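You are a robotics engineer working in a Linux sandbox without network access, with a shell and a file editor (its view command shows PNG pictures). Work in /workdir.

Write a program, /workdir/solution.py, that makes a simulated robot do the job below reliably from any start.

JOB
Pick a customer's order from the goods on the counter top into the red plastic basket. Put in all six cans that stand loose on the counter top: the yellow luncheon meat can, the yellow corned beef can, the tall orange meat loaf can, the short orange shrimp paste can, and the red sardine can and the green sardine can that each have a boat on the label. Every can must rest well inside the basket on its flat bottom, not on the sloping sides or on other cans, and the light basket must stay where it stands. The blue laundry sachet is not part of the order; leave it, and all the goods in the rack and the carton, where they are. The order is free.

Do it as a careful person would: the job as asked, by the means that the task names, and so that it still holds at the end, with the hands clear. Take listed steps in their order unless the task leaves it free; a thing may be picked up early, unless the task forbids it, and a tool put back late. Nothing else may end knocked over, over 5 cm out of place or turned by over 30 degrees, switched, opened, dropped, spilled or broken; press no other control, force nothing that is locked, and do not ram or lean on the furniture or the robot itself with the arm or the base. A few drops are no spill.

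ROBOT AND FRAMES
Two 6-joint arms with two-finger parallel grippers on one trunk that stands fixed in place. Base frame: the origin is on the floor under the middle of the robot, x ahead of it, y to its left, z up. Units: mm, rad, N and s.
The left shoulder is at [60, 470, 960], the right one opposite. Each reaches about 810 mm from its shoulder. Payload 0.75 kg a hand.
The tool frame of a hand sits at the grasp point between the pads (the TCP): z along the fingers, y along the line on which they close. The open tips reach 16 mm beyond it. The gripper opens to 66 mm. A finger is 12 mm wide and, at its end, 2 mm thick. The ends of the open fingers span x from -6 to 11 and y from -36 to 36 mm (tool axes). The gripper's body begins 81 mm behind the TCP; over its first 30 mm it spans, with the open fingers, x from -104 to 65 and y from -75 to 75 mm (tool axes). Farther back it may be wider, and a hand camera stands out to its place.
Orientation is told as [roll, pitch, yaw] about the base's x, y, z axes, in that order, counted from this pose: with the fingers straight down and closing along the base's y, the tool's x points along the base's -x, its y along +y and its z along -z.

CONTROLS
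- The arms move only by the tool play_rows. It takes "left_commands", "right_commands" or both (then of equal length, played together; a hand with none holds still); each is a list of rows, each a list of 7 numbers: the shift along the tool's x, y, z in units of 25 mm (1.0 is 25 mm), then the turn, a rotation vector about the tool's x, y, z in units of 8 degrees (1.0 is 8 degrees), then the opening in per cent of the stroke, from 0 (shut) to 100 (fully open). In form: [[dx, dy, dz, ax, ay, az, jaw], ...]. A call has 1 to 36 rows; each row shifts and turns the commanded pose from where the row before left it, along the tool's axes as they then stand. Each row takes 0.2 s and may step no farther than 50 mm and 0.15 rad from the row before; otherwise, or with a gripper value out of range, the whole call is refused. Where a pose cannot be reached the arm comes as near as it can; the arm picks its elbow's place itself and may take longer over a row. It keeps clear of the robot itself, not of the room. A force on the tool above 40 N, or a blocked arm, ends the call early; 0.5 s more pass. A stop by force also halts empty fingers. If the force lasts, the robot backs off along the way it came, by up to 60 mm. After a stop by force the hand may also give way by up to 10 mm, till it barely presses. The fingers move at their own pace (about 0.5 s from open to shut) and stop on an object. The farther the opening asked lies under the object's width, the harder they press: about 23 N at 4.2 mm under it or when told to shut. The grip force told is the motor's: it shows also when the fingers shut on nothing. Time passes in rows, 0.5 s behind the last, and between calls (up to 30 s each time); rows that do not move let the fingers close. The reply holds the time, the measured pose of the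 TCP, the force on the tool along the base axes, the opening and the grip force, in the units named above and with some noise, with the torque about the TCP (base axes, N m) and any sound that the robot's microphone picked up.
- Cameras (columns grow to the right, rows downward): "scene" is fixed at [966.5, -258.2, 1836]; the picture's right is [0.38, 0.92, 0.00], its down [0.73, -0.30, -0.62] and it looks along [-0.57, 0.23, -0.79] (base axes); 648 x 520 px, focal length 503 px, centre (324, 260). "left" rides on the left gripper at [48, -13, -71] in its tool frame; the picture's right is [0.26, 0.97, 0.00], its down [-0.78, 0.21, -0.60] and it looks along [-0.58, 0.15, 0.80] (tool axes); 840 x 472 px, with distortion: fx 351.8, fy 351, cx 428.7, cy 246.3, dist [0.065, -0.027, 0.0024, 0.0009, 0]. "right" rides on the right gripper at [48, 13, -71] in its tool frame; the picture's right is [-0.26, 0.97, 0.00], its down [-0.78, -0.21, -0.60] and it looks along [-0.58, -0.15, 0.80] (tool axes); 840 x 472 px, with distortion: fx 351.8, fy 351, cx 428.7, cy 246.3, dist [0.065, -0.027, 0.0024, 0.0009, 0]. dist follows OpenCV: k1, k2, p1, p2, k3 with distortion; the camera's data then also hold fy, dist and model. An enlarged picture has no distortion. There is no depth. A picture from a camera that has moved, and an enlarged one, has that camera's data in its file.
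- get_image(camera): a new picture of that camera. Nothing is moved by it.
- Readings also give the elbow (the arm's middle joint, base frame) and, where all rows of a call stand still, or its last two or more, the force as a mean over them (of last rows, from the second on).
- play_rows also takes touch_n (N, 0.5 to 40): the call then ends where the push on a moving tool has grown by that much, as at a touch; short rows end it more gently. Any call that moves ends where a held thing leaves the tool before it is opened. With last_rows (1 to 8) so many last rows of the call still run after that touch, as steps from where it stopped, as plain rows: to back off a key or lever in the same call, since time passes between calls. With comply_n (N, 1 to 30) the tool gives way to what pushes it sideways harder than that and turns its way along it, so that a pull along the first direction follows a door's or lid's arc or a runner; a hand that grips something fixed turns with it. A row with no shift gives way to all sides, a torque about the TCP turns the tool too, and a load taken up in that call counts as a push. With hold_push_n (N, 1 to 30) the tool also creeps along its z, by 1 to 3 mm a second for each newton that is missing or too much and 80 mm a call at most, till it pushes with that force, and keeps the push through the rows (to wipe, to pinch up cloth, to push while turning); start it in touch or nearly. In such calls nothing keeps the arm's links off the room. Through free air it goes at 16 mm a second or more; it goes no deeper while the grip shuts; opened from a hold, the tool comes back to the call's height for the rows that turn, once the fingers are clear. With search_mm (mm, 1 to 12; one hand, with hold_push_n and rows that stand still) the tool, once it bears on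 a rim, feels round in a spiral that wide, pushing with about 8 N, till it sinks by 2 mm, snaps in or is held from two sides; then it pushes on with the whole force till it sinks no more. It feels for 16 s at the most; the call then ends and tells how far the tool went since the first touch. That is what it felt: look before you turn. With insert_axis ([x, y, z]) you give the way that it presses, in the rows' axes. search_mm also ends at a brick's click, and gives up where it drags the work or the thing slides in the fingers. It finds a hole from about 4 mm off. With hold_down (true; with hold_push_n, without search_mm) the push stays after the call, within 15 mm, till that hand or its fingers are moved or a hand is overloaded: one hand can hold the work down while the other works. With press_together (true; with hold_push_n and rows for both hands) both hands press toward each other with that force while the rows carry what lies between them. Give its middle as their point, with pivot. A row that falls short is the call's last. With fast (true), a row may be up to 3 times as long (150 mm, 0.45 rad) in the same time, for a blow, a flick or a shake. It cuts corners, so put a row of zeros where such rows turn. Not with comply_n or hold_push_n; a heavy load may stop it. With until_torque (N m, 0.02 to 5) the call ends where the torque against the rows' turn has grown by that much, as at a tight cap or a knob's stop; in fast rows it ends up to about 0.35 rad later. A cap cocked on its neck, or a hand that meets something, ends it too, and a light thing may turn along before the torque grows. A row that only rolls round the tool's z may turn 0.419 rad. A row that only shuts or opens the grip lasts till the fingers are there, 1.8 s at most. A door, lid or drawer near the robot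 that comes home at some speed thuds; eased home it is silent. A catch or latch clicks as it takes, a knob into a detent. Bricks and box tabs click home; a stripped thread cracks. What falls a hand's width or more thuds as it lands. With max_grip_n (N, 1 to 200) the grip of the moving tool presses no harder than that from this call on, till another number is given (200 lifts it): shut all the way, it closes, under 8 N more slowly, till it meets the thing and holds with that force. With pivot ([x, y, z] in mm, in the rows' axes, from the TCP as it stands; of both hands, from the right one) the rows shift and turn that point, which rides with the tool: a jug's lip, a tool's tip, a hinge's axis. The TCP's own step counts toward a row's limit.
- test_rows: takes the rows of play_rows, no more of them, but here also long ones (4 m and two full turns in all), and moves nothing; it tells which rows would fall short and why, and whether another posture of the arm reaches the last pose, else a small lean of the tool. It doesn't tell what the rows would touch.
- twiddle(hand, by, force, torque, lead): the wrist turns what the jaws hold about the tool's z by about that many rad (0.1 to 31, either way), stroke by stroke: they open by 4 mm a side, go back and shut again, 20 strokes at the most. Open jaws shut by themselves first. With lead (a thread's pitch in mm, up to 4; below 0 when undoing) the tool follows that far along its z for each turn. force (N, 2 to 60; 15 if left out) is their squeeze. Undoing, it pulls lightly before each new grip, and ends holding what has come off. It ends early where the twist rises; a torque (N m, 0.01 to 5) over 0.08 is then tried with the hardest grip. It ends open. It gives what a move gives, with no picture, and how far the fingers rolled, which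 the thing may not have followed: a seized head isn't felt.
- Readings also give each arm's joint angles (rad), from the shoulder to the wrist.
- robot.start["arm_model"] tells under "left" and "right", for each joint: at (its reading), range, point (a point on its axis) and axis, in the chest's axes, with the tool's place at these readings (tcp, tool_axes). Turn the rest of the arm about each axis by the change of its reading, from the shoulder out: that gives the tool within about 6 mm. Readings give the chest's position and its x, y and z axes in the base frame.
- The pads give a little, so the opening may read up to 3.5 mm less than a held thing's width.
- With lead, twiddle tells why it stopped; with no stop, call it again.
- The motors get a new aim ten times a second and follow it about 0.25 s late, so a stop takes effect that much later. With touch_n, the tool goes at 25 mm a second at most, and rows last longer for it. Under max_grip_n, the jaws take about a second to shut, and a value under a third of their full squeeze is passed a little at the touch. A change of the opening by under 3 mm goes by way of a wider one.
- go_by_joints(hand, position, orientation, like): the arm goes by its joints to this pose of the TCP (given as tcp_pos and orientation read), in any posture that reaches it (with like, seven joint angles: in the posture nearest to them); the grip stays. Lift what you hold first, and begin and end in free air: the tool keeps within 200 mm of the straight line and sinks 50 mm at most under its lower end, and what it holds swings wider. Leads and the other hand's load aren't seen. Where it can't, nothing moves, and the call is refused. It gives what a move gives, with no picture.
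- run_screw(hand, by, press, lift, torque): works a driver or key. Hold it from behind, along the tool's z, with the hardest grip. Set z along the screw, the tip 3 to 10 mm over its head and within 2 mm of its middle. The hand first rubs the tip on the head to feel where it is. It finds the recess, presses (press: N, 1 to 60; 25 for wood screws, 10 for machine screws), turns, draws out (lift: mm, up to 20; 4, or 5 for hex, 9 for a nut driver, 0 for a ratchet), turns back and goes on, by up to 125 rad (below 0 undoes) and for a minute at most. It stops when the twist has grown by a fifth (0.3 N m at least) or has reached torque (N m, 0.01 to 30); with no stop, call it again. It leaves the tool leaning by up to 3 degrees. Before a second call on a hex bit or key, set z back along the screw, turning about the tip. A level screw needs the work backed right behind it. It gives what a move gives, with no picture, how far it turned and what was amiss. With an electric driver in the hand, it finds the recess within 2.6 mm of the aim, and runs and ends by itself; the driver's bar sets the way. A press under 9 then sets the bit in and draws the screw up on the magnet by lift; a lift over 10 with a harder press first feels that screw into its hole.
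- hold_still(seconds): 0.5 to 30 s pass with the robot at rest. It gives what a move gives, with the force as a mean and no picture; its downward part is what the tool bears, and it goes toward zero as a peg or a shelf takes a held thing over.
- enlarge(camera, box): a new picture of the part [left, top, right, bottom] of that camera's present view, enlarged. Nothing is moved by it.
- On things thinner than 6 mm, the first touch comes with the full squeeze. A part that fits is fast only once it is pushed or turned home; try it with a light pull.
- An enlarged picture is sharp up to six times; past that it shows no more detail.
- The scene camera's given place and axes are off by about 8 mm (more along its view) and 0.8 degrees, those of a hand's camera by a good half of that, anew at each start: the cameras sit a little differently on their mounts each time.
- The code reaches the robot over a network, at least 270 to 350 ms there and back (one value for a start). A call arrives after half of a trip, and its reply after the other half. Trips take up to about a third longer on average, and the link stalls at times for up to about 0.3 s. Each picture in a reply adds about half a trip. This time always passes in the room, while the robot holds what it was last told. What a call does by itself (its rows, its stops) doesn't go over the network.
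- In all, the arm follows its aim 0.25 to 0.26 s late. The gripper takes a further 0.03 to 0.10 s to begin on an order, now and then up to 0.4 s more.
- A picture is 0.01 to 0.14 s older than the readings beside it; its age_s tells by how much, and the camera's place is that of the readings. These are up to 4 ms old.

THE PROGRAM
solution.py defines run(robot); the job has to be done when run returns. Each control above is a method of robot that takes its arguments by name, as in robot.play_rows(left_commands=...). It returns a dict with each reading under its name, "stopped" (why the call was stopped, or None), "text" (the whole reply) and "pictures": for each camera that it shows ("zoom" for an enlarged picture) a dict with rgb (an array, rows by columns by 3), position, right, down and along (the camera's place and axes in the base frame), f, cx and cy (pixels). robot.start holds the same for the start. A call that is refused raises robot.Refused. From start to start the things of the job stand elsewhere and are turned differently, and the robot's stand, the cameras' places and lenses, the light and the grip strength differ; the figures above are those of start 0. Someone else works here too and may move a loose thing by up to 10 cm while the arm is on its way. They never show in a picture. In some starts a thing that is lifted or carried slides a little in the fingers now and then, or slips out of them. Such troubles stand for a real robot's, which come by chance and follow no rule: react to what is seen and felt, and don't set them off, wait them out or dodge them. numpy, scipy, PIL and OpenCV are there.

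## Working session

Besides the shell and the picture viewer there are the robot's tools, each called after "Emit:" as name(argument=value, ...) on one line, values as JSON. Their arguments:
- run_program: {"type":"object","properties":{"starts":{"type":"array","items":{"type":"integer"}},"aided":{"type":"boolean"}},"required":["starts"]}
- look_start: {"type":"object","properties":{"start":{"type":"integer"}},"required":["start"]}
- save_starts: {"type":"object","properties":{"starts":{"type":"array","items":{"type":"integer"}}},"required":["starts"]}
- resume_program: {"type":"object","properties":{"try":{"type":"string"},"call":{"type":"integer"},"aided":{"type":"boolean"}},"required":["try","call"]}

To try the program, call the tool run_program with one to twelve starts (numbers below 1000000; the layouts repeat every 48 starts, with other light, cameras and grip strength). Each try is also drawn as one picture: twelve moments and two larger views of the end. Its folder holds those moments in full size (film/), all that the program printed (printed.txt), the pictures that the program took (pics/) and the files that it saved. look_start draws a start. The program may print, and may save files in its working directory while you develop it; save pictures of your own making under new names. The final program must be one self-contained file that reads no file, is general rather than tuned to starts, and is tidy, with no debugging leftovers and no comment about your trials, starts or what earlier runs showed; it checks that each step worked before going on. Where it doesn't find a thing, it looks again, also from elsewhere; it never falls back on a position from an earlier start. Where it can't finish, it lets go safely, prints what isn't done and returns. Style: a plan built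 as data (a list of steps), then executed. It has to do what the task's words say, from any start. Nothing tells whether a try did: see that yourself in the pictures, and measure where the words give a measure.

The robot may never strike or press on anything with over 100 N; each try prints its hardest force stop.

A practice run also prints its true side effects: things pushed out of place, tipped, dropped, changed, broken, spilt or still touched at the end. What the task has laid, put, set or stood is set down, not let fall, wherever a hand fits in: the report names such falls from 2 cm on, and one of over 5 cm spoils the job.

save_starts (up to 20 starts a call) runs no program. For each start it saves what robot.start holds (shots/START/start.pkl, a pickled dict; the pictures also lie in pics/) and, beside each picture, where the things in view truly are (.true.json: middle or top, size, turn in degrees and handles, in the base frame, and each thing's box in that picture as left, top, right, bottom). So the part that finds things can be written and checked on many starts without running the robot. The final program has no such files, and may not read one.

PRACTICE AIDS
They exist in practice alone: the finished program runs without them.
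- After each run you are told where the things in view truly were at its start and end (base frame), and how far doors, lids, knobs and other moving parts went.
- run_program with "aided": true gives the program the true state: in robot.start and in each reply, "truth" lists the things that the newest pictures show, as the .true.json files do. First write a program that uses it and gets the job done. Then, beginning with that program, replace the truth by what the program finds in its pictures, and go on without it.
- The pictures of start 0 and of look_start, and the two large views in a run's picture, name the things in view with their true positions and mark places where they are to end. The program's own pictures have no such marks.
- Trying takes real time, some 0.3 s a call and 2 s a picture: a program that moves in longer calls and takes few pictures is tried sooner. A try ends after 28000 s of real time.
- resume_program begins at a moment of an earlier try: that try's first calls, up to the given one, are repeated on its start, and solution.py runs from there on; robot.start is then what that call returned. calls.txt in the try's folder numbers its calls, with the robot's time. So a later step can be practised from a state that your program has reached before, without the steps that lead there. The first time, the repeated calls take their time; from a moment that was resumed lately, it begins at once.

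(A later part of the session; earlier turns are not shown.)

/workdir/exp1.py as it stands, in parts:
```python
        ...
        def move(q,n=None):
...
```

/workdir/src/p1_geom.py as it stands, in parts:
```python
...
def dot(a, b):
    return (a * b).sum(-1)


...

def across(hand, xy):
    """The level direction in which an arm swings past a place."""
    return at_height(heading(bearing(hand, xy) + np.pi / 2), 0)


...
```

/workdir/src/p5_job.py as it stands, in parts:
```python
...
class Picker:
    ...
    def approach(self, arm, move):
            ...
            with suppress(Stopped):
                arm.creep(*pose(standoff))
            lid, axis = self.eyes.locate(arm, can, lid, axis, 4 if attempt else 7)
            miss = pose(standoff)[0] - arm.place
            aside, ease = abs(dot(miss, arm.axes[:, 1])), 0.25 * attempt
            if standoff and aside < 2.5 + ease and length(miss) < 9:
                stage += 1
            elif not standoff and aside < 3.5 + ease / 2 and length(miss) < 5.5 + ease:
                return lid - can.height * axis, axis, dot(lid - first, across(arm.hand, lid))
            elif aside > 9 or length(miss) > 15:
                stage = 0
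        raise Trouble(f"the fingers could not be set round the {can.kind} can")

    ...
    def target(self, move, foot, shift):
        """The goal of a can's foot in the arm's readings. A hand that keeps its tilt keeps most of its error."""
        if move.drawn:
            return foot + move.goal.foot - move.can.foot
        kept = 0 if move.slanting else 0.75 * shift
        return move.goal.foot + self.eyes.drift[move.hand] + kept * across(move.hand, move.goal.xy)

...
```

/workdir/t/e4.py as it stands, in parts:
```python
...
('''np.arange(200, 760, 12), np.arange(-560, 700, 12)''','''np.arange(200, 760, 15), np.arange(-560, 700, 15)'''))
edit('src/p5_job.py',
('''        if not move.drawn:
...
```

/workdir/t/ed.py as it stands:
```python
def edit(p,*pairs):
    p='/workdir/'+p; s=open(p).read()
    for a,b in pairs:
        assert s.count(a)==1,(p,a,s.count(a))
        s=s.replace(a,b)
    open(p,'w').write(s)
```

```bash
cd /workdir/t && cat > e1.py <<'E'
from ed import edit
edit('src/p1_geom.py',('def across(hand, xy):','def sideways(hand, xy):'))
edit('src/p5_job.py',('dot(lid - first, across(arm.hand, lid))','dot(lid - first, sideways(arm.hand, lid))'),
 ('kept * across(move.hand','kept * sideways(move.hand'))
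E
python e1.py; cd ..; cat src/p2a_plan.py src/p2b_awkward.py; cat t/hv.py; cat t/place.py
```

```text
# ---------------------------------------------------------------- planning

TILTS = np.radians([10, 20, 28, 35, 41, 47, 53])
YAWS = np.radians(np.arange(-120, 121, 10))
RELEASE = 60.0              # opening for letting go in the basket
HOVER_Z = CARTON_Z + 14     # of a carried can's foot
SLOT_CELL = 3.0
RELAY_COST = 0.25
OVERLAP = 3.2               # the most that the model of a hand may cut into the model of a thing
TOO_RISKY = 1.5
HOPELESS = 100.0


def risk(gap):
    return np.exp(np.minimum(-gap / 4.0, 8)).astype(np.float32)


def snag_cost(scene, hand, xy, axes):
    """A cost on poses like those in which a move has gone wrong."""
    return sum(0.4 * np.exp(-(length(xy - place) / 35) ** 2 - (3 - (axes * bad).sum((-2, -1))) / 0.16)
               for which, place, bad in scene.snags if which == hand)


def reach_cost(scene, hand, xy, z, height):
    """Cost (..., tilt, yaw) of gripping at z and of holding the can high over that place."""
    xy, tilt, yaw = xy[..., None, None, :], TILTS[:, None], YAWS[None, :]
    low = stretch(hand, at_height(xy, z), tool_axes(yaw, tilt))
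    arm, lean = height - GRIP_DEPTH, np.radians(10)
    high = stretch(hand, at_height(xy - heading(yaw) * arm * np.sin(lean), HOVER_Z + arm), tool_axes(yaw, tilt + lean))
    askew = abs(wrap(yaw - bearing(hand, xy)))
    return np.float32(0.3 * risk((REACH - low) * 0.5) + 0.15 * risk((REACH - high) * 0.5) + 0.01 * askew ** 2
                      + (askew > 1.7) + 0.05 * (tilt - 0.5) ** 2 + snag_cost(scene, hand, xy, tool_axes(yaw, tilt)))


def gap_cost(xy, z, opening, posts, radius, top):
    """Cost (..., tilt, yaw) of a hand's nearness to posts."""
    gaps = [[hand_gap(xy, z, yaw, tilt, opening, posts, radius, top) for yaw in YAWS] for tilt in TILTS]
    return 0.5 * risk(np.moveaxis(np.array(gaps), (0, 1), (-2, -1)))


def counter_cost(scene, xy, height):
    """Cost (..., hand, tilt, yaw) of an open hand at a can on the counter, other cans apart."""
    z = COUNTER_Z + height - GRIP_DEPTH
    cost = gap_cost(xy, z, STROKE, oval(scene.basket, RIM_AXES, 72), RIM_R, HANDLE_Z)
    if scene.carton is not None:
        cost = cost + gap_cost(xy, z, STROKE, carton_posts(scene.carton), 2.0, CARTON_Z)
    return np.stack([cost + reach_cost(scene, hand, xy, z, height) for hand in HANDS], -3)


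def neighbour_cost(xy, height, other):
    """Cost (..., 1, tilt, yaw) of a can and an open hand near another can."""
    ends = np.array([other.lid, other.foot])[:, :2]
    cost = gap_cost(xy, COUNTER_Z + height - GRIP_DEPTH, STROKE, ends, CAN_R, other.top)
    return (cost + risk(length(xy[..., None, :] - ends).min(-1) - 2 * CAN_R)[..., None, None])[..., None, :, :]


@lru_cache(None)
def packing_cost(height, other_height):
    """Cost (dx, dy, tilt, yaw) of standing a can beside another one in the basket."""
    offset = grid(np.arange(-50, 51), np.arange(-50, 51)).reshape(101, 101, 2) * SLOT_CELL
    cost = gap_cost(offset, height - GRIP_DEPTH, RELEASE, np.zeros((1, 2)), CAN_R, other_height)
    return cost + risk(length(offset) - 2 * CAN_R)[..., None, None]


def basket_cost(scene):
    """The grid of places in the basket, and the cost (place, hand, tilt, yaw) for either height."""
    basket, cells = scene.basket, grid(np.arange(-32, 33), np.arange(-32, 33)).astype(int)
    wall = depth_inside(basket, FLOOR_AXES, basket[:2] + cells * SLOT_CELL) - CAN_R
    inside = wall > 5
    index = np.where(inside, np.cumsum(inside) - 1, -1).reshape(65, 65)
    xy, costs = basket[:2] + cells[inside] * SLOT_CELL, {}
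    for height in (TALL, SHORT):
        z = FLOOR_Z + height - GRIP_DEPTH
        cost = gap_cost(xy, z, RELEASE, oval(basket, RIM_AXES, 72), RIM_R, HANDLE_Z - 3)
        cost += 1.5 * risk(wall[inside])[:, None, None]
        costs[height] = np.stack([cost + reach_cost(scene, hand, xy, z, height) for hand in HANDS], 1)
    return cells[inside], index, costs


class Planner:
    """Finds the order, hands, grips and places that keep the widest gaps all round.

    Cans that are not ready to be taken, or not found yet, come last and only have a place kept for them.
    """

    def __init__(self, scene, ready, rng):
        self.scene, self.ready, self.rng = scene, ready, rng
        self.cans = (ready + [can for can in scene.cans if can not in ready and not can.in_basket]
                     + [Can(kind, np.zeros(2)) for kind in lacking(scene.cans)])
        self.cells, self.index, costs = basket_cost(scene)
        self.short = np.array([can.height == SHORT for can in self.cans], int)
        self.pair = np.array([[packing_cost(a, b) for b in (TALL, SHORT)] for a in (TALL, SHORT)])
        self.slot = np.array([costs[TALL], costs[SHORT]])
        for can in (can for can in scene.cans if can.in_basket):
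            for end in (can.lid, can.foot)[:2 - can.upright]:
                cell = np.rint((end[:2] - scene.basket[:2]) / SLOT_CELL).astype(int)
                dx, dy = np.clip(self.cells - cell + 50, 0, 100).T
                self.slot += self.pair[:, int(can.top < RIM_Z), dx, dy][:, :, None]
        # pick[can, cans still there as bits] is the cost (hand, tilt, yaw) of taking that can.
        there = np.arange(2 ** len(self.cans))
        self.pick = np.zeros((len(self.cans), len(there), 2, len(TILTS), len(YAWS)), np.float32)
        self.pick[len(ready):, there % 2 ** len(ready) > 0] = HOPELESS
        for i, can in enumerate(ready):
            self.pick[i] = counter_cost(scene, can.xy, can.height)
            for j, other in enumerate(self.cans):
                if j != i:
                    self.pick[i, there >> j & 1 == 1] += neighbour_cost(can.xy, can.height, other)
        spots, cost = free_spots(replace(scene, cans=[]))
        self.spots, self.spot_cost = np.vstack([spots, ready[0].xy]), np.r_[cost, HOPELESS]
        self.at_spots = {height: [counter_cost(scene, self.spots, height)]
                         + [neighbour_cost(self.spots, height, other) for other in self.cans]
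                         for height in {can.height for can in ready}}
        self.fetch = self.pick.min(-1)
        for i, left in product(range(len(ready)), there):
            if left >> i & 1:
                self.fetch[i, left] = np.minimum(self.fetch[i, left], self.relays(i, left)[1].min(0))

    def relays(self, i, left):
        """A can may first be set on a free spot, to change the hand or the grip.

        Returns the cost (spot, hand, tilt, yaw) of a hand there, and that (spot, hand, tilt) of fetching the can so.
        """
        fixed, *others = self.at_spots[self.cans[i].height]
        at_spot = fixed + sum(cost for j, cost in enumerate(others) if j != i and left >> j & 1)
        least = at_spot.min(-1)
        bringing = RELAY_COST + self.spot_cost + (least + self.pick[i, left].min(-1)).min((1, 2))
        return at_spot, least + bringing[:, None, None]

    def steps(self, order, slots):
        """For a batch of plans, yields each step's can, the cans left and the placing cost."""
        left = np.full(len(order), 2 ** len(self.cans) - 1)
        for k in range(len(self.cans)):
            can, beside = order[:, k], 0
            for j in range(k):
                dx, dy = np.clip(self.cells[slots[:, k]] - self.cells[slots[:, j]] + 50, 0, 100).T
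                beside = beside + self.pair[self.short[can], self.short[order[:, j]], dx, dy][:, None]
            yield can, left, self.slot[self.short[can], slots[:, k]] + beside
            left = left - 2 ** can

    def cost(self, order, slots):
        return sum((self.fetch[can, left] + place.min(-1)).min((1, 2))
                   for can, left, place in self.steps(order, slots))

    def vary(self, order, slots, spread):
        rng, rows, count = self.rng, np.arange(len(order)), len(self.cans)
        order, slots = order.copy(), slots.copy()
        a, b = rng.integers(count, size=(2, len(order)))
        for genes in (order, slots):
            swap = rows[rng.random(len(rows)) < 0.2]
            genes[swap, a[swap]], genes[swap, b[swap]] = genes[swap, b[swap]], genes[swap, a[swap]]
        jump = rng.normal(size=(*slots.shape, 2)) * (rng.random((*slots.shape, 1)) < 0.4)
        cell = np.rint(self.cells[slots] + jump * spread * rng.random((len(rows), 1, 1))).astype(int)
        moved = self.index[tuple(np.moveaxis(np.clip(cell + 32, 0, 64), -1, 0))]
        return order, np.where(moved < 0, slots, moved)

    def search(self, tribes=300):
        """Anneals many plans side by side; the worse half gives way to the better now and then."""
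        rng, count = self.rng, len(self.cans)
        order = np.argsort(rng.random((tribes, count)), 1)
        slots = rng.integers(len(self.cells), size=(tribes, count))
        cost, rounds = self.cost(order, slots), 120 * count
        for turn in range(rounds):
            heat = 1 - turn / rounds
            new_order, new_slots = self.vary(order, slots, 1.5 + 14 * heat ** 2)
            new_cost = self.cost(new_order, new_slots)
            take = new_cost < cost * np.exp(0.1 * heat * rng.exponential(size=tribes))
            order[take], slots[take], cost[take] = new_order[take], new_slots[take], new_cost[take]
            if turn % (rounds // 8) == rounds // 8 - 1:
                best = np.argsort(cost)[np.arange(tribes) % (tribes // 2)]
                order, slots, cost = order[best], slots[best], cost[best]
        best = cost.argmin()
        return order[best:best + 1], slots[best:best + 1]

    def plan(self):
        order, slots = self.search()
        moves = []
        for slot, ((i,), (left,), (place,)) in zip(slots[0], self.steps(order, slots)):
            can, pick = self.cans[i], self.pick[i, left]
            if can not in self.ready:
                break
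            goal = Can(can.kind, self.scene.basket[:2] + self.cells[slot] * SLOT_CELL, in_basket=True, packed=True)
            at_spot, relayed = self.relays(i, left)
            relayed = (relayed + place.min(-1)).min((1, 2))
            if relayed.min() < (pick.min(-1) + place.min(-1)).min():
                spot = relayed.argmin()
                moves.append(best_move(can, pick, replace(can, xy=self.spots[spot]), at_spot[spot]))
                can, pick = moves[-1].goal, at_spot[spot]
            moves.append(best_move(can, pick, goal, place))
        return moves


def best_move(can, pick, goal, place):
    """The move that costs least, given the costs (hand, tilt, yaw) at both of its ends."""
    hand, tilt = divmod((pick.min(-1) + place.min(-1)).argmin(), len(TILTS))
    first, last = (np.array([YAWS[end[hand, tilt].argmin()], TILTS[tilt], 0]) for end in (pick, place))
    return Move(HANDS[hand], can, first, goal, last)


def known_counter(scene):
    """The outline of what is surely counter: all between the things on it, and on to the line of the foremost."""
    spots = [can.xy for can in scene.cans] + [xy for xy in [scene.sachet] if xy is not None]
    points = np.vstack([oval(scene.basket, FLOOR_AXES, 24), *(oval(xy, CAN_R, 12) for xy in spots)])
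    front = grid([points[:, 0].min() + 10], [points[:, 1].min(), points[:, 1].max()])
    return cv2.convexHull(np.float32(np.vstack([points, front])))


def free_spots(scene):
    """Bare places on the counter, and a cost that is least far from other things and from its bounds."""
    spots = grid(np.arange(200, 760, 15), np.arange(-560, 700, 15))
    inside = np.array([cv2.pointPolygonTest(scene.bounds, tuple(spot), True) for spot in spots]) - CAN_R
    gap = np.minimum(clearance(scene, at_height(spots, RIM_Z)), clearance(scene, at_height(spots, COUNTER_Z + CAN_R)))
    if scene.sachet is not None:
        gap = np.minimum(gap, length(spots - scene.sachet) - 50)
    free = (inside > 0) & (gap > CAN_R + 20) & (depth_inside(scene.basket, RIM_AXES, spots) < 0)
    return spots[free], 0.05 * (np.exp(-inside / 30) + np.exp((CAN_R - gap) / 40))[free]


def slanting_cost(scene, tcp, axes, ground):
    """Cost (pose, hand) of an open hand that comes along its fingers to each of some poses."""
    tcp, fingers = np.broadcast_arrays(tcp, axes[..., 2])
    yaw, _, roll = tool_angles(axes).T
    costs = []
    for hand in HANDS:
        span = np.max([stretch(hand, tcp + way, axes) for way in (0, -90 * fingers, 50 * UP - 90 * fingers)], 0)
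        askew = abs(wrap(yaw - bearing(hand, tcp)))
        costs.append(risk((REACH - span) * 0.5) + 0.01 * askew ** 2 + HOPELESS * (askew > 2.4) + 0.2 * roll ** 2
                     + snag_cost(scene, hand, tcp[:, :2], axes))
    costs = np.stack(costs, -1)
    points = hand_points(STROKE, 9.0)
    doubt = 0.04 * np.maximum(length(points) - 40, 0)
    for i in np.flatnonzero(costs.min(-1) < TOO_RISKY):
        skin = tcp[i] + points @ axes[i].T
        gap = (skin[:, 2] - ground - doubt).min()
        if gap > -OVERLAP:
            way = skin - np.array([0, 25, 55, 90])[:, None, None] * fingers[i]
            near = way[..., 2] < CARTON_Z + 30
            gap = (clearance(scene, way[near]) - np.broadcast_to(doubt, near.shape)[near]).min(initial=gap + 2)
        costs[i] += 0.5 * risk(gap) + HOPELESS * (gap <= -OVERLAP)
    return costs


def grips(scene, can, tilts, depths, shies=(0,)):
    """Ways to grip a can across, best first: (cost, hand, tilt to its axis, depth, shy, tool angles)."""
    options = grid(np.radians(np.arange(-180, 180, 5 if can.upright else 10)), tilts, depths, shies)
    axes = turning(UP, can.axis) @ tool_axes(options[:, 0], options[:, 1])
    usable = (axes[:, 2, 2] < -0.25) & (abs(axes[:, 2, 1]) < 0.55)
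    options, axes = options[usable], axes[usable]
    depth, shy = options[:, 2:3], options[:, 3:]
    costs = slanting_cost(scene, can.lid - depth * can.axis - shy * axes[..., 2], axes, can.ground) + 0.02 * shy
    order = np.unravel_index(np.argsort(costs, None)[:(costs < TOO_RISKY).sum()], costs.shape)
    return [(costs[i, hand], HANDS[hand], *options[i, 1:], tool_angles(axes[i])) for i, hand in zip(*order)]


def open_spots(scene, count):
    """A few of the freest spots, spread over the counter."""
    spots, cost = free_spots(scene)
    for _ in range(count):
        if len(spots):
            best = spots[cost.argmin()]
            yield best
            apart = length(spots - best) > 60
            spots, cost = spots[apart], cost[apart]


def stand_up(scene, can):
    """A move that stands a stray can on a free spot, or else lays it so that this can be done next."""
    scene = scene.swapping(can)
    spots = np.array(list(open_spots(scene, 14)))
    rank, yaw = grid(np.arange(len(spots)), np.radians(np.arange(-180, 180, 20))).T
    xy, depths = spots[rank.astype(int)], (18, 30, 44) if can.height == TALL else (20, 27)

    @lru_cache(None)
    def holding(upright, tilt, depth, shy):
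        """For each of the places, the cost (place, hand) and the axes of a hand at the can."""
        goal = Can(can.kind, xy, lying=None if upright else yaw)
        axes = tool_axes(yaw, tilt) if upright else tool_axes(yaw + np.pi * (tilt < 0), tilt - np.sign(tilt) * np.pi / 2)
        tcp = goal.lid - depth * goal.axis - shy * axes[..., 2]
        return slanting_cost(scene, tcp, axes, COUNTER_Z) + 0.003 * rank[:, None], axes

    def best(upright, tilts, depths, later, least):
        move = None
        for cost, hand, tilt, depth, shy, pick in grips(scene, can, np.radians(np.r_[tilts, -tilts]), depths, (0, 8)):
            if cost < least:
                costs, axes = holding(upright, tilt, depth, shy)
                costs = cost + costs[:, HANDS.index(hand)] + later
                i = costs.argmin()
                if costs[i] < least:
                    goal = Can(can.kind, xy[i], lying=None if upright else yaw[i], ends_known=can.ends_known)
                    least, move = costs[i], Move(hand, can, pick, goal, tool_angles(axes[i]), depth, shy, slanting=True)
        return move

    def standing_next():
        ways = product(np.radians((44, 62, -53)), depths[:1], [0])
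        return np.min([holding(False, *way)[0] + holding(True, *way)[0].min(0) for way in ways], (0, 2))

    if not len(spots):
        return None
    return (best(True, np.arange(17, 81, 9), depths, 0, TOO_RISKY / 2)
            or not can.upright and best(False, np.arange(30, 151, 12), [can.height / 2], standing_next(), TOO_RISKY)
            or best(True, np.arange(17, 81, 9), depths, 0, 2 * TOO_RISKY))


def under_flap(scene, can, margin):
    ends = at_height(np.array([can.lid, can.foot])[:, :2], CARTON_Z)
    return scene.carton is not None and carton_gap(scene.carton, ends).min() < CAN_R + margin


def draw_out(scene, can):
    """A move that grips a can low down and draws it out from under the carton's flap."""
    scene = scene.swapping(can)
    tilts = np.arange(45, 82, 6) if can.upright else np.arange(-120, 121, 15)
    for _, hand, _, depth, shy, pick in grips(scene, can, np.radians(tilts), np.arange(24, 55, 6), (0, 10, 18)):
        axes, gaps = tool_axes(*pick), []
        for far in range(0, 161, 8):
            goal = replace(can, xy=can.xy - far * unit(axes[:2, 2]))
            gaps.append(clearance(scene, line(goal.foot, goal.lid, 5)[1:4]).min() - CAN_R)
            if not under_flap(scene, goal, 22):
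                tcp = goal.lid - depth * goal.axis - shy * axes[:, 2]
                cost = slanting_cost(scene, tcp, axes[None], COUNTER_Z)[0, HANDS.index(hand)]
                if cost < TOO_RISKY and min(gaps) > min(gaps[0], 5) - 1:
                    return Move(hand, can, pick, goal, pick, depth, shy, slanting=True, drawn=True)
                break
    return None


def make_plan(scene, rng):
    """The list of moves that packs the order, as far as it can be foreseen."""
    ready = []
    for can in (can for can in scene.cans if not can.packed):
        if under_flap(scene, can, 4):
            move = draw_out(scene, can)
        elif can.in_basket or not can.upright:
            move = stand_up(scene, can)
        else:
            move = ready.append(can)
        if move:
            return [move] + (make_plan(scene.swapping(can, move.goal), rng) if move.goal.upright else [])
    return Planner(scene, ready, rng).plan() if ready else []


import sys; sys.path.insert(0,'/workdir')
from vis import *
def mount(run):
    f=f'/workdir/{run}/mounts2.pkl'
    if not os.path.exists(f):
        E=shots(run); out={}
        L=pickle.load(open(f'/workdir/{run}/locs.pkl','rb')) if os.path.exists(f'/workdir/{run}/locs.pkl') else []
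        for l in L: out[l['hand']]=l['mount']
        pickle.dump(out,open(f,'wb'))
    return pickle.load(open(f,'rb'))
def views(run,tags=('look',)):
    m=mount(run)
    for e in shots(run):
        h=list(e['pics'])[0]
        if e['tag'] in tags and h in m:
            v=M.View(lib.load(e['file'])); p,T=tool(e['reply'],h)
            v.position,v.axes=m[h]
            for f in M.finger_edges(e['reply'][h+'_grip_width'],62): v.ignore(f.reshape(-1,3))
            v.carry(T,p); turn=v.levelling(); v.carry(turn,p-turn@p)
            yield e,h,v
if __name__=='__main__':
    out=[]
    for run in sorted(glob.glob('runs/02[2-9]*'))[int(sys.argv[1])::2]:
        if not os.path.exists(run+'/locs.pkl'): continue
        for e,h,v in views(run):
            sc=scene_of(e)
            for c in sc.cans:
                if c.t['tilt']>5 or c.in_basket or M.length(c.xy-v.position[:2])>330: continue
                sh=M.CanShape(v,c.lid,c.axis,c.height)
                if sh.along_outline(lambda k:v.colour('open',k,0))<0.9: continue
                xy,val=M.best_fit(2,lambda xy,b:M.can_score(v,M.replace(c,xy=xy),b),c.xy,(5,5),v.scale(c.lid),rng,rounds=9,count=150)
                d=M.replace(c,xy=xy); sh=M.CanShape(v,d.lid,d.axis,d.height)
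                a,dd=np.mgrid[-.85:.85:15j,.15:.9:12j].reshape(2,-1)
                px=M.pick_out(v.rgb,v.pixels(sh.points(sh.half*a,c.height*dd))[None])[0]
                lid=M.pick_out(v.rgb,v.pixels(np.vstack([sh.face(17),sh.face(10)]))[None])[0]
                raw=lib.load(e['file'])['rgb']; cnt=M.pick_out(np.float32(raw),v.pixels(M.COUNTER_SAMPLES)); cnt=cnt[(cnt.min(1)>.55*cnt.max(1))&(cnt.max(1)>90)&(cnt[:,0]>cnt[:,2])]
                out.append(dict(run=run,n=e['n'],file=e['file'],kind=c.kind,val=val,label=float(M.label_score(v,d)),px=px,lid=lid,dist=M.length(c.xy-v.position[:2]),bright=np.median(cnt,0) if len(cnt) else np.zeros(3),
                  side=float(v.colour(c.colour,sh.label(),.6)),lidc=float(v.colour(c.colour,sh.face(17),.6)),off=M.length(xy-c.xy)))
    pickle.dump(out,open(f'v/hv{sys.argv[1]}.pkl','wb'))
import sys,re,pickle,numpy as np; sys.path.insert(0,'/workdir')
import main as M
np.set_printoptions(suppress=True,precision=1,linewidth=200)
rows=[]
for run in sys.argv[1:]:
    L=pickle.load(open(run+'/log.pkl','rb')); N=open(run+'/notes.txt').read().split('\n'); move=None
    for l in N:
        if l.startswith('FIX'): b=np.array(re.search(r'basket \[([^\]]*)\]',l).group(1).split(),float); byaw=float(re.search(r'basket \[[^\]]*\] (\S+)',l).group(1))
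        if l.startswith('MOVE'):
            m=re.search(r'(left|right) .* -> (\w+)\[(-?\d+), (-?\d+)\]P \[([^\]]*)\]',l); move=m and (m.group(1),m.group(2),np.array(m.group(3,4),float),np.array(m.group(5).split(),float)); read=None
        if l.startswith('!!'): move=None
        if l.startswith('   open') and move: read=np.array(re.search(r'place \[([^\]]*)\]',l).group(1).split(),float)
        if l.startswith('SURVEY') and move:
            T=L[int(l.split()[1])-1]['truth'] or []; T=[t for e in L[int(l.split()[1])-5:int(l.split()[1])] for t in e['truth'] or []]
            C=np.array([t['centre'] for t in T if t['name'].endswith(' can')]); B=[t for t in T if t['name']=='plastic basket'][0]
            c=C[M.length(C[:,:2]-move[2]).argmin()][:2]; tb=np.array([*B['centre'][:2],np.radians(B['yaw'])])
            e=(c-tb[:2])-(move[2]-b); planned=M.depth_inside(np.r_[b,np.radians(byaw)],M.FLOOR_AXES,move[2])-27; got=M.depth_inside(tb,M.FLOOR_AXES,c)-27
            br=M.bearing(move[0],move[2]); s=1 if move[0]=='left' else -1
            rows.append((s,move[3][1],s*(move[3][0]-np.degrees(br)),M.length(move[2]-M.SHOULDER[move[0]][:2]),*M.turned(e,-br)*(1,s),planned,got,*M.turned(read[:2]-move[2],-br)*(1,s)))
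            if len(sys.argv)<4: print(run,move[0],move[1],np.array(rows[-1]))
            move=None
R=np.array(rows); print('n',len(R),'radial/tangential error mean',R[:,4:6].mean(0),'sd',R[:,4:6].std(0),'max',M.length(R[:,4:6]).max().round(1)); print('read miss mean',R[:,8:].mean(0),'sd',R[:,8:].std(0))
print('planned wall',np.sort(R[:,6])[:12],'\ngot',np.sort(R[:,7])[:12])
X=np.c_[np.ones(len(R)),(R[:,1]-35)/20,R[:,2]/30,(R[:,3]-650)/50]; co=np.linalg.lstsq(X,R[:,4:6],rcond=None)[0]; print(co.T,(R[:,4:6]-X@co).std(0))
```

```bash
cd /workdir && grep -v "^   loc" runs/025_start55/notes.txt | cut -c1-330 | head -90
```

```text
  look_at 11 [500.1  -3.5] left
  look_at 15 [500.1  -3.5] right
FIX 20 basket [502.6 -29. ] 268 (array([503., -25.]), -95.0) carton [656.  399.8] [655. 400.] sachet [730.2 -52.7] shift [  2.6 -25.5 -16.1] drift {'left': array([-4.9,  0.9,  0. ]), 'right': array([ 4.9, -0.9,  0. ])} twist [array([-0.4,  2.4,  1.1]), array([-2.6, -2.6,  1.8])]
  look_at 25 [ 566.  -261.1] None
  look_at 29 [ 346.8 -342.3] None
SURVEY 33 t77 cpu28 yellow[370, 436] e15; green[340, -340] e5; short[558, -257] e6; yellow[269, 257] e11; orange[466, -298] e8; red[569, 188] e4 | scores [0.87, 0.87, 0.75, 0.72, 0.7, 0.66]
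PLAN 33 cpu63 [('r', 'short', 'short[539, 34]P'), ('l', 'yellow', 'yellow[554, -29]P'), ('r', 'orange', 'orange[533, -92]P'), ('l', 'yellow', 'yellow[320, 55]'), ('r', 'yellow', 'yellow[488, -26]P'), ('l', 'red', 'red[473, 37]P'), ('r', 'green', 'green[464, -86]P')]
PLAN 33 cpu63 [('l', 'red', 'red[505, 193]'), ('r', 'short', 'short[539, 34]P'), ('l', 'yellow', 'yellow[554, -29]P'), ('r', 'orange', 'orange[533, -92]P'), ('l', 'yellow', 'yellow[320, 55]'), ('r', 'yellow', 'yellow[488, -26]P'), ('l', 'red', 'red[473, 37]P'), ('r', 'green', 'green[464, -86]P')]
## INJECT can belief [-91.  -20.2]
MOVE 33 t77 left red[478, 167] [-5. 63. -0.] -> red[505, 193] [-5. 63. -0.] depth 30.0 0.0 slant drawn
!! 40 Trouble: the left hand does not see the red can.
SURVEY 50 t134 cpu76 yellow[370, 436] e15; yellow[268, 258] e11; orange[466, -298] e8; red[569, 188] e4; short[566, -261] e6; green[347, -342] e9 | scores [0.97, 0.82, 0.8, 0.67, 0.66, 0.66]
PLAN 50 cpu107 [('r', 'short', 'short[536, 40]P'), ('l', 'yellow', 'yellow[554, -23]P'), ('r', 'green', 'green[533, -86]P'), ('l', 'yellow', 'yellow[320, 55]'), ('r', 'yellow', 'yellow[479, -29]P'), ('l', 'red', 'red[473, 37]P'), ('r', 'orange', 'orange[470, -95]P')]
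PLAN 50 cpu107 [('l', 'red', 'red[505, 193]'), ('r', 'short', 'short[536, 40]P'), ('l', 'yellow', 'yellow[554, -23]P'), ('r', 'green', 'green[533, -86]P'), ('l', 'yellow', 'yellow[320, 55]'), ('r', 'yellow', 'yellow[479, -29]P'), ('l', 'red', 'red[473, 37]P'), ('r', 'orange', 'orange[470, -95]P')]
MOVE 50 t134 left red[569, 188] [-5. 63. -0.] -> red[505, 193] [-5. 63. -0.] depth 30.0 0.0 slant drawn
   shut 64 w 51.6 F [-8.7  8.3  3.2]
   open 67 place [495.6 188.9 917.7] err [ 1.5 -1.1  1.8] F [ 12.7 -11.   -4.5]
SURVEY 78 t214 cpu122 yellow[370, 436] e15; red[506, 193] e5; yellow[268, 258] e11; orange[466, -298] e8; green[347, -342] e9; short[566, -261] e6 | scores [0.98, 0.88, 0.82, 0.8, 0.67, 0.66]
## INJECT can belief [20.3 20.8]
MOVE 78 t214 right short[586, -240] [100.  53.   0.] -> short[536, 40]P [70. 53.  0.] depth 14.0 0.0  
   shut 92 w 52.5 F [-13.7  -2.1   0.9]
   load 94 clear 0.74 foot moved [-2.  -0.7  0.3] axis [ 3.5  1.3 -0.1]  err [ 0.4 -2.5 -0.9] w 52.5 ('true-read', array([ 1.5, -4.2,  8.9]), 'tilt', 1)
   load 96 clear 0.73 foot moved [-2.   0.5  0.2] axis [ 3.7 -0.4 -0. ]  err [-0.4 -1.7  3.6] w 52.5 ('true-read', array([-0.5, -5.5,  8.4]), 'tilt', 5)
   load 101 clear 0.82 foot moved [-2.1  0.2  0.2] axis [ 3.5 -0.5 -0.1]  err [-0.6 -1.4  6.6] w 52.5 ('true-read', array([ 2.9, -4.7,  7.4]), 'tilt', 3)
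   open 102 place [530.8  43.6 916.1] err [-0.7 -0.   4.1] F [6.7 4.5 6.3]
SURVEY 112 t281 cpu140 short[535, 41]P e4; yellow[370, 436] e15; red[506, 193] e5; yellow[268, 258] e11; orange[466, -298] e8; green[347, -342] e9 | scores [0.98, 0.98, 0.88, 0.82, 0.8, 0.68]
MOVE 112 t281 left yellow[268, 258] [-60.  53.   0.] -> yellow[554, -23]P [-30.  53.   0.] depth 14.0 0.0  
   shut 124 w 52.5 F [-1.9  4.   7.2]
   load 126 clear 0.79 foot moved [ 0.4  0.4 -0.1] axis [-0.2 -0.5 -0. ]  err [-0.5  1.   1.3] w 52.5 ('true-read', array([ 0.7, -2. , -6.1]), 'tilt', 1)
   load 128 clear 0.88 foot moved [-0.   0.7 -0.3] axis [ 0.1 -0.7 -0. ]  err [ 0.7  0.7 -0.6] w 52.5 ('true-read', array([ 6.6,  5.3, -8.1]), 'tilt', 1)
   load 133 clear 0.31 foot moved [ 0.6  4.5 20.2] axis [-1.  -2.7 -0.1]  err [-0.7 -0.8 -1.3] w 52.7 ('true-read', array([-2.1, 10.9, -2.5]), 'tilt', 27)
   open 134 place [554.9 -17.8 931. ] err [ 3.6 -4.5 12.7] F [ 11.5 -15.9  11.7]
  look_at 144 [502.6 -29. ] None
SURVEY 148 t360 cpu165 yellow[370, 436] e15; red[506, 193] e5; orange[466, -298] e8; green[347, -342] e9; short[535, 41]P e37; yellow[558, -27]P e44 | scores [0.98, 0.89, 0.8, 0.68, 0.63, 0.56]
PLAN 148 cpu174 [('r', 'green', 'green[533, -92]P'), ('l', 'yellow', 'yellow[320, 55]'), ('r', 'yellow', 'yellow[488, -26]P'), ('l', 'red', 'red[473, 37]P'), ('r', 'orange', 'orange[467, -89]P')]
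MOVE 148 t360 right green[347, -342] [20. 28.  0.] -> green[533, -92]P [20. 28.  0.] depth 14.0 0.0  
## INJECT late [ 50.5 -24.9]
!! 155 Trouble: the right hand does not see the green can.
  look_at 164 [502.6 -29. ] None
  look_at 168 [ 346.9 -342.3] None
SURVEY 172 t427 cpu195 yellow[370, 436] e15; red[506, 193] e5; green[340, -342] e7; orange[466, -298] e8; short[535, 41]P e37; yellow[558, -27]P e44 | scores [0.97, 0.89, 0.89, 0.8, 0.63, 0.55]
PLAN 172 cpu205 [('r', 'green', 'green[533, -92]P'), ('l', 'yellow', 'yellow[320, 55]'), ('r', 'yellow', 'yellow[488, -26]P'), ('r', 'orange', 'orange[467, -89]P'), ('l', 'red', 'red[473, 37]P')]
## INJECT basket belief [21.1 53.2]
MOVE 172 t427 right green[340, -342] [80. 28.  0.] -> green[554, -39]P [20. 28.  0.] depth 14.0 0.0  
   basket moved 175 14 [-22.4 -52.1  -0. ] 267.9683795417478
!! 175 Trouble: the basket has been moved.
   basket moved 182 5 [-22.  -52.9  -0. ] 267.92267812415804
  look_at 182 [501.8 -28.6] None
  look_at 186 [ 339.8 -341.6] None
SURVEY 190 t480 cpu222 yellow[370, 436] e15; red[506, 193] e5; green[336, -341] e8; orange[466, -298] e8; short[535, 41]P e37; yellow[557, -27]P e44 | scores [0.97, 0.89, 0.88, 0.8, 0.63, 0.56]
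PLAN 190 cpu230 [('l', 'yellow', 'yellow[320, 55]'), ('r', 'yellow', 'yellow[532, -92]P'), ('r', 'green', 'green[487, -26]P'), ('l', 'red', 'red[472, 37]P'), ('r', 'orange', 'orange[466, -86]P')]
## INJECT can belief [37.3 50.8]
MOVE 190 t480 left yellow[407, 486] [-10.  28.   0.] -> yellow[320, 55] [-60.  28.   0.] depth 14.0 0.0  
!! 193 Trouble: the yellow can has been moved.
  look_at 200 [ 336.1 -340.8] None
  look_at 204 [501.8 -28.6] None
  look_at 208 [407.  486.3] None
SURVEY 212 t547 cpu250 green[337, -340] e7; red[506, 193] e5; yellow[370, 436] e15; orange[466, -298] e8; short[535, 41]P e37; yellow[557, -27]P e44 | scores [0.9, 0.89, 0.88, 0.8, 0.63, 0.55]
PLAN 212 cpu259 [('l', 'yellow', 'yellow[320, 55]'), ('r', 'yellow', 'yellow[532, -92]P'), ('r', 'green', 'green[487, -26]P'), ('r', 'orange', 'orange[466, -86]P'), ('l', 'red', 'red[472, 37]P')]
MOVE 212 t547 left yellow[370, 436] [30. 28.  0.] -> yellow[320, 55] [-60.  28.   0.] depth 14.0 0.0  
   shut 221 w 53.0 F [-5.9  2.4  1. ]
   load 223 clear 0.69 foot moved [ 2.2  0.8 -1.2] axis [-1.1  0.9 -0. ]  err [ 1.2 -2.3  0.9] w 53.0 ('true-read', array([ 2.2,  4.2, -2.4]), 'tilt', 1)
   load 225 clear 0.84 foot moved [-1.6 -0.9 -0.5] axis [ 1.6  0.9 -0. ]  err [1.  0.  2.6] w 53.0 ('true-read', array([ 5.2,  4.8, -6. ]), 'tilt', 2)
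   load 228 clear 0.84 foot moved [-1.4 -1.  -0.4] axis [ 1.4  0.9 -0. ]  err [-0.3 -0.   3.2] w 53.0 ('true-read', array([ 4.5,  4.9, -5.4]), 'tilt', 2)
   open 229 place [312.4  53.3 925. ] err [ 0.4 -4.9 14.3] F [ 0.  -2.6 14.9]
  look_at 240 [ 337.  -340.3] None
  look_at 244 [501.8 -28.6] None
SURVEY 248 t637 cpu283 red[506, 193] e5; green[337, -341] e7; orange[466, -298] e8; yellow[316, 51] e8; short[535, 41]P e37; yellow[557, -27]P e44 | scores [0.89, 0.88, 0.79, 0.72, 0.63, 0.55]
PLAN 248 cpu291 [('r', 'yellow', 'yellow[532, -92]P'), ('r', 'green', 'green[487, -26]P'), ('l', 'red', 'red[472, 37]P'), ('r', 'orange', 'orange[466, -86]P')]
MOVE 248 t637 right yellow[316, 51] [60. 28.  0.] -> yellow[532, -92]P [20. 28.  0.] depth 14.0 0.0  
## INJECT late [44.5 15.9]
!! 255 Trouble: the right hand does not see the yellow can.
  look_at 264 [ 337.  -341.1] None
  look_at 268 [501.8 -28.6] None
  look_at 272 [316.4  51. ] None
SURVEY 276 t709 cpu313 yellow[317, 50] e9; red[506, 193] e5; green[336, -340] e7; orange[466, -298] e8; yellow[557, -27]P e44; short[535, 41]P e37 | scores [0.94, 0.89, 0.88, 0.8, 0.7, 0.63]
PLAN 276 cpu324 [('r', 'yellow', 'yellow[532, -92]P'), ('r', 'green', 'green[487, -26]P'), ('l', 'red', 'red[472, 37]P'), ('r', 'orange', 'orange[466, -86]P')]
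MOVE 276 t709 right yellow[317, 50] [100.  28.   0.] -> yellow[532, -92]P [20. 28.  0.] depth 14.0 0.0  
   shut 288 w 53.2 F [-2.1 -2.5  2.9]
   load 290 clear 0.66 foot moved [-1.2  0.1 -0.5] axis [ 1.   0.1 -0. ]  err [-1.2 -3.  -0.3] w 53.2 ('true-read', array([-3.5, -0.6,  6. ]), 'tilt', 5)
   load 292 clear 0.76 foot moved [-0.1  1.3 -0.4] axis [ 0.1 -1.3 -0. ]  err [-2.1  1.2 -0.5] w 53.2 ('true-read', array([-8.8,  0.8,  0.5]), 'tilt', 5)
   load 297 clear 0.80 foot moved [-0.2  1.1 -0.5] axis [ 0.2 -1.1 -0. ]  err [-1.  -1.2 -1.2] w 53.2 ('true-read', array([-3.4,  2.3,  0.8]), 'tilt', 3)
   open 298 place [535.1 -91.4 923.3] err [ 0.2 -1.5  5.1] F [18.3 16.2  7.7]
  look_at 309 [ 336.3 -339.6] None
  look_at 313 [501.8 -28.6] None
  look_at 317 [316.4  51. ] None
SURVEY 321 t816 cpu354 yellow[533, -92]P e4; red[506, 193] e5; green[337, -340] e7; orange[466, -298] e8; yellow[557, -27]P e44; short[535, 41]P e37 | scores [1.02, 0.89, 0.89, 0.8, 0.71, 0.63]
MOVE 321 t816 right green[336, -340] [-30.  28.   0.] -> green[487, -26]P [30. 28.  0.] depth 14.0 0.0  
   shut 333 w 52.5 F [3.5 2.9 0.2]
   load 335 clear 0.64 foot moved [-0.9 -2.4  1.4] axis [ 0.1  1.1 -0. ]  err [1.1 0.1 0.6] w 52.5 ('true-read', array([-10.7,   7.5,  -0.3]), 'tilt', 1)
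```

```bash
cd /workdir && cat vis.py; ls t; ls runs | tail -30; du -sh runs; df -h . | tail -1
```

```text
import sys,glob,pickle,json,numpy as np,cv2
sys.path.insert(0,'/workdir')
import main as M, lib, dev
from PIL import Image
from scipy.spatial.transform import Rotation as Rot
np.set_printoptions(suppress=True,precision=1,linewidth=200)
rng=np.random.default_rng(0)
_bal=M.View.balance
def _keep(s,rgb):
    g=_bal(s,rgb); s.rgb=np.float32(rgb*g); return g
M.View.balance=_keep
def canvas(v,k=1): return cv2.resize((255*np.clip(v.rgb,0,1)**0.75).astype(np.uint8),None,fx=k,fy=k,interpolation=cv2.INTER_CUBIC)
def draw(im,v,pts,col,k=1):
    p=v.pixels(np.asarray(pts,float)).ravel(); uv=np.clip(np.c_[p.real,p.imag],-5000,5000); lib.draw(im,uv,col,k,False)
def drawcan(im,v,lid,axis,h,col,k=1):
    s=M.CanShape(v,np.array(lid,float),np.array(axis,float),h)
    s.along_outline(lambda c:draw(im,v,c,col,k) or 0)
def sheet(ims,cols,out='/workdir/v/a.png',scale=1):
    h=max(i.shape[0] for i in ims); w=max(i.shape[1] for i in ims); rows=-(-len(ims)//cols); S=np.zeros((h*rows,w*cols,3),np.uint8)
    for n,i in enumerate(ims): S[n//cols*h:n//cols*h+i.shape[0],n%cols*w:n%cols*w+i.shape[1]]=i
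    Image.fromarray(cv2.resize(S,None,fx=scale,fy=scale,interpolation=cv2.INTER_AREA)).save(out)
def shots(run):
    """log entries with their picture files"""
    L=pickle.load(open(f'/workdir/{run}/log.pkl','rb')); F=[f for f in sorted(glob.glob(f'/workdir/{run}/pics/*.png'),key=lambda f:int(f.split('/')[-1].split('_')[0])) if '/000_' not in f]
    last={}
    for e in L:
        last={**last,**e['reply']}; e['reply']=last
    E=[e for e in L if e['pics']]
    assert len(E)==len(F),(len(E),len(F))
    for e,f in zip(E,F): e['file']=f
    return E
def tool(r,h): return np.array(r[h+'_tcp_pos']),Rot.from_euler('xyz',r[h+'_orientation']).as_matrix()@np.diag([-1.,1,-1])

def stitched(E4):
    P=[lib.load(e['file']) for e in E4]
    return {**P[0],'rgb':np.vstack([np.hstack([p['rgb'] for p in P[:2]]),np.hstack([p['rgb'] for p in P[2:]])])}
def surveys(run):
    E=[e for e in shots(run) if e['tag']=='survey']
    return [E[i:i+4] for i in range(0,len(E),4)]
def scene_of(e):
    b=e['things']['basket']; b=np.array([*b['centre'][:2],np.radians(b['yaw'])]); out=[]
    for n,t in e['things'].items():
        if n in('basket','carton') or t['centre'][2]<900: continue
        xy=np.array(t['centre'][:2]); c=M.Can(dev.KIND.get(n,n),xy,in_basket=bool(M.depth_inside(b,M.FLOOR_AXES,xy)>0)); c.t=t; out.append(c)
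    c=e["things"].get("carton"); return M.Scene(b,out,None if c is None else np.array(c[:2]))
RUNS=[f'runs/015_start{s}' for s in (0,1,4,5,6,8,11,12,13,16,17,19)]
def stitched(E4):
    import os
    P=[lib.load(e['file']) for e in E4]; whole=lib.load(os.path.dirname(E4[0]['file'])+'/000_scene.png')['rgb']; T=[]
    for p,e in zip(P,E4):
        l,t,r,b=e['args']['box']; T.append(p['rgb']*np.median((whole[t:b,l:r]+1.)/(p['rgb'][::2,::2]+1.)))
    return {**P[0],'rgb':np.vstack([np.hstack(T[:2]),np.hstack(T[2:])])}
import os
def mounts(run):
    f=f'/workdir/{run}/mounts.pkl'
    if not os.path.exists(f):
        s=int(run.split('start')[1]); S=pickle.load(open(f'/workdir/shots/{s%48}/start.pkl','rb')); out={}
        for h in M.HANDS:
            v=M.View(S['pictures'][h]); p,T=tool(S,h); v.position=(v.position-p)@T; v.axes=v.axes@T
            sh,sc=M.best_fit(3,lambda t,b:M.finger_score(v,t,b),np.zeros(3),[6,6,6],3.5,rng); out[h]=(v.position+sh,v.axes,sh,sc)
        pickle.dump(out,open(f,'wb'))
    return pickle.load(open(f,'rb'))
def handview(run,e,twist=np.eye(3),**k):
    h=list(e['pics'])[0]; v=M.View(lib.load(e['file']),**k); p,T=tool(e['reply'],h); T=T@twist; m=mounts(run)[h]
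    v.position,v.axes=p+T@m[0],m[1]@T.T
    for f in M.finger_edges(e['reply'][h+'_grip_width'],62): v.ignore(p+f.reshape(-1,3)@T.T)
    return h,v,p,T
def twists(run):
    f=f'/workdir/{run}/twists.pkl'
    if not os.path.exists(f):
        sys.path.insert(0,'/workdir/t'); import reg; out={}
        for e in shots(run):
            if e['tag']=='calibrate':
                h,v,p,T=handview(run,e); w,_,_=reg.manhattan(v); out[h]=M.rotation(np.radians(w)@T)
        pickle.dump(out,open(f,'wb'))
    return pickle.load(open(f,'rb'))
def truecan(e):
    n=e['tag'].split(' ',1)[1]; t=e['things'][n]; c=M.Can(dev.KIND.get(n,n),np.array(t['centre'][:2])); return c,np.array(t['centre'])+M.UP*c.height/2,t
bask.py
bmove.py
camerr.py
cart.py
col.py
conf.py
conf2.py
crop.py
deep.py
deep2.py
depth.py
e1.py
e2.py
e3.py
e4.py
ed.py
fing.py
gaps.py
hov2.py
hover.py
hv.py
hv2.py
hv3.py
joints.py
jumps.py
lev.py
lev2.py
lev3.py
lev4.py
lev5.py
lie.py
load.py
loc.py
locv.py
mem.py
moved.py
pack.py
place.py
place2.py
plan.py
prof.py
reg.py
show.py
surv.py
surv2.py
tab.py
tab2.py
top2.py
topple.py
020_start68
021_start11
021_start13
022_start15
022_start16
022_start17
022_start18
022_start19
022_start21
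022_start22
022_start23
023_start17
023_start19
023_start24
023_start25
023_start26
023_start27
023_start28
023_start31
024_start28
024_start29
024_start30
024_start32
024_start33
024_start35
025_start28
025_start32
025_start50
025_start55
025_start57
4.0G	runs
/dev/vda        252G  5.6G   76G   7% /
```

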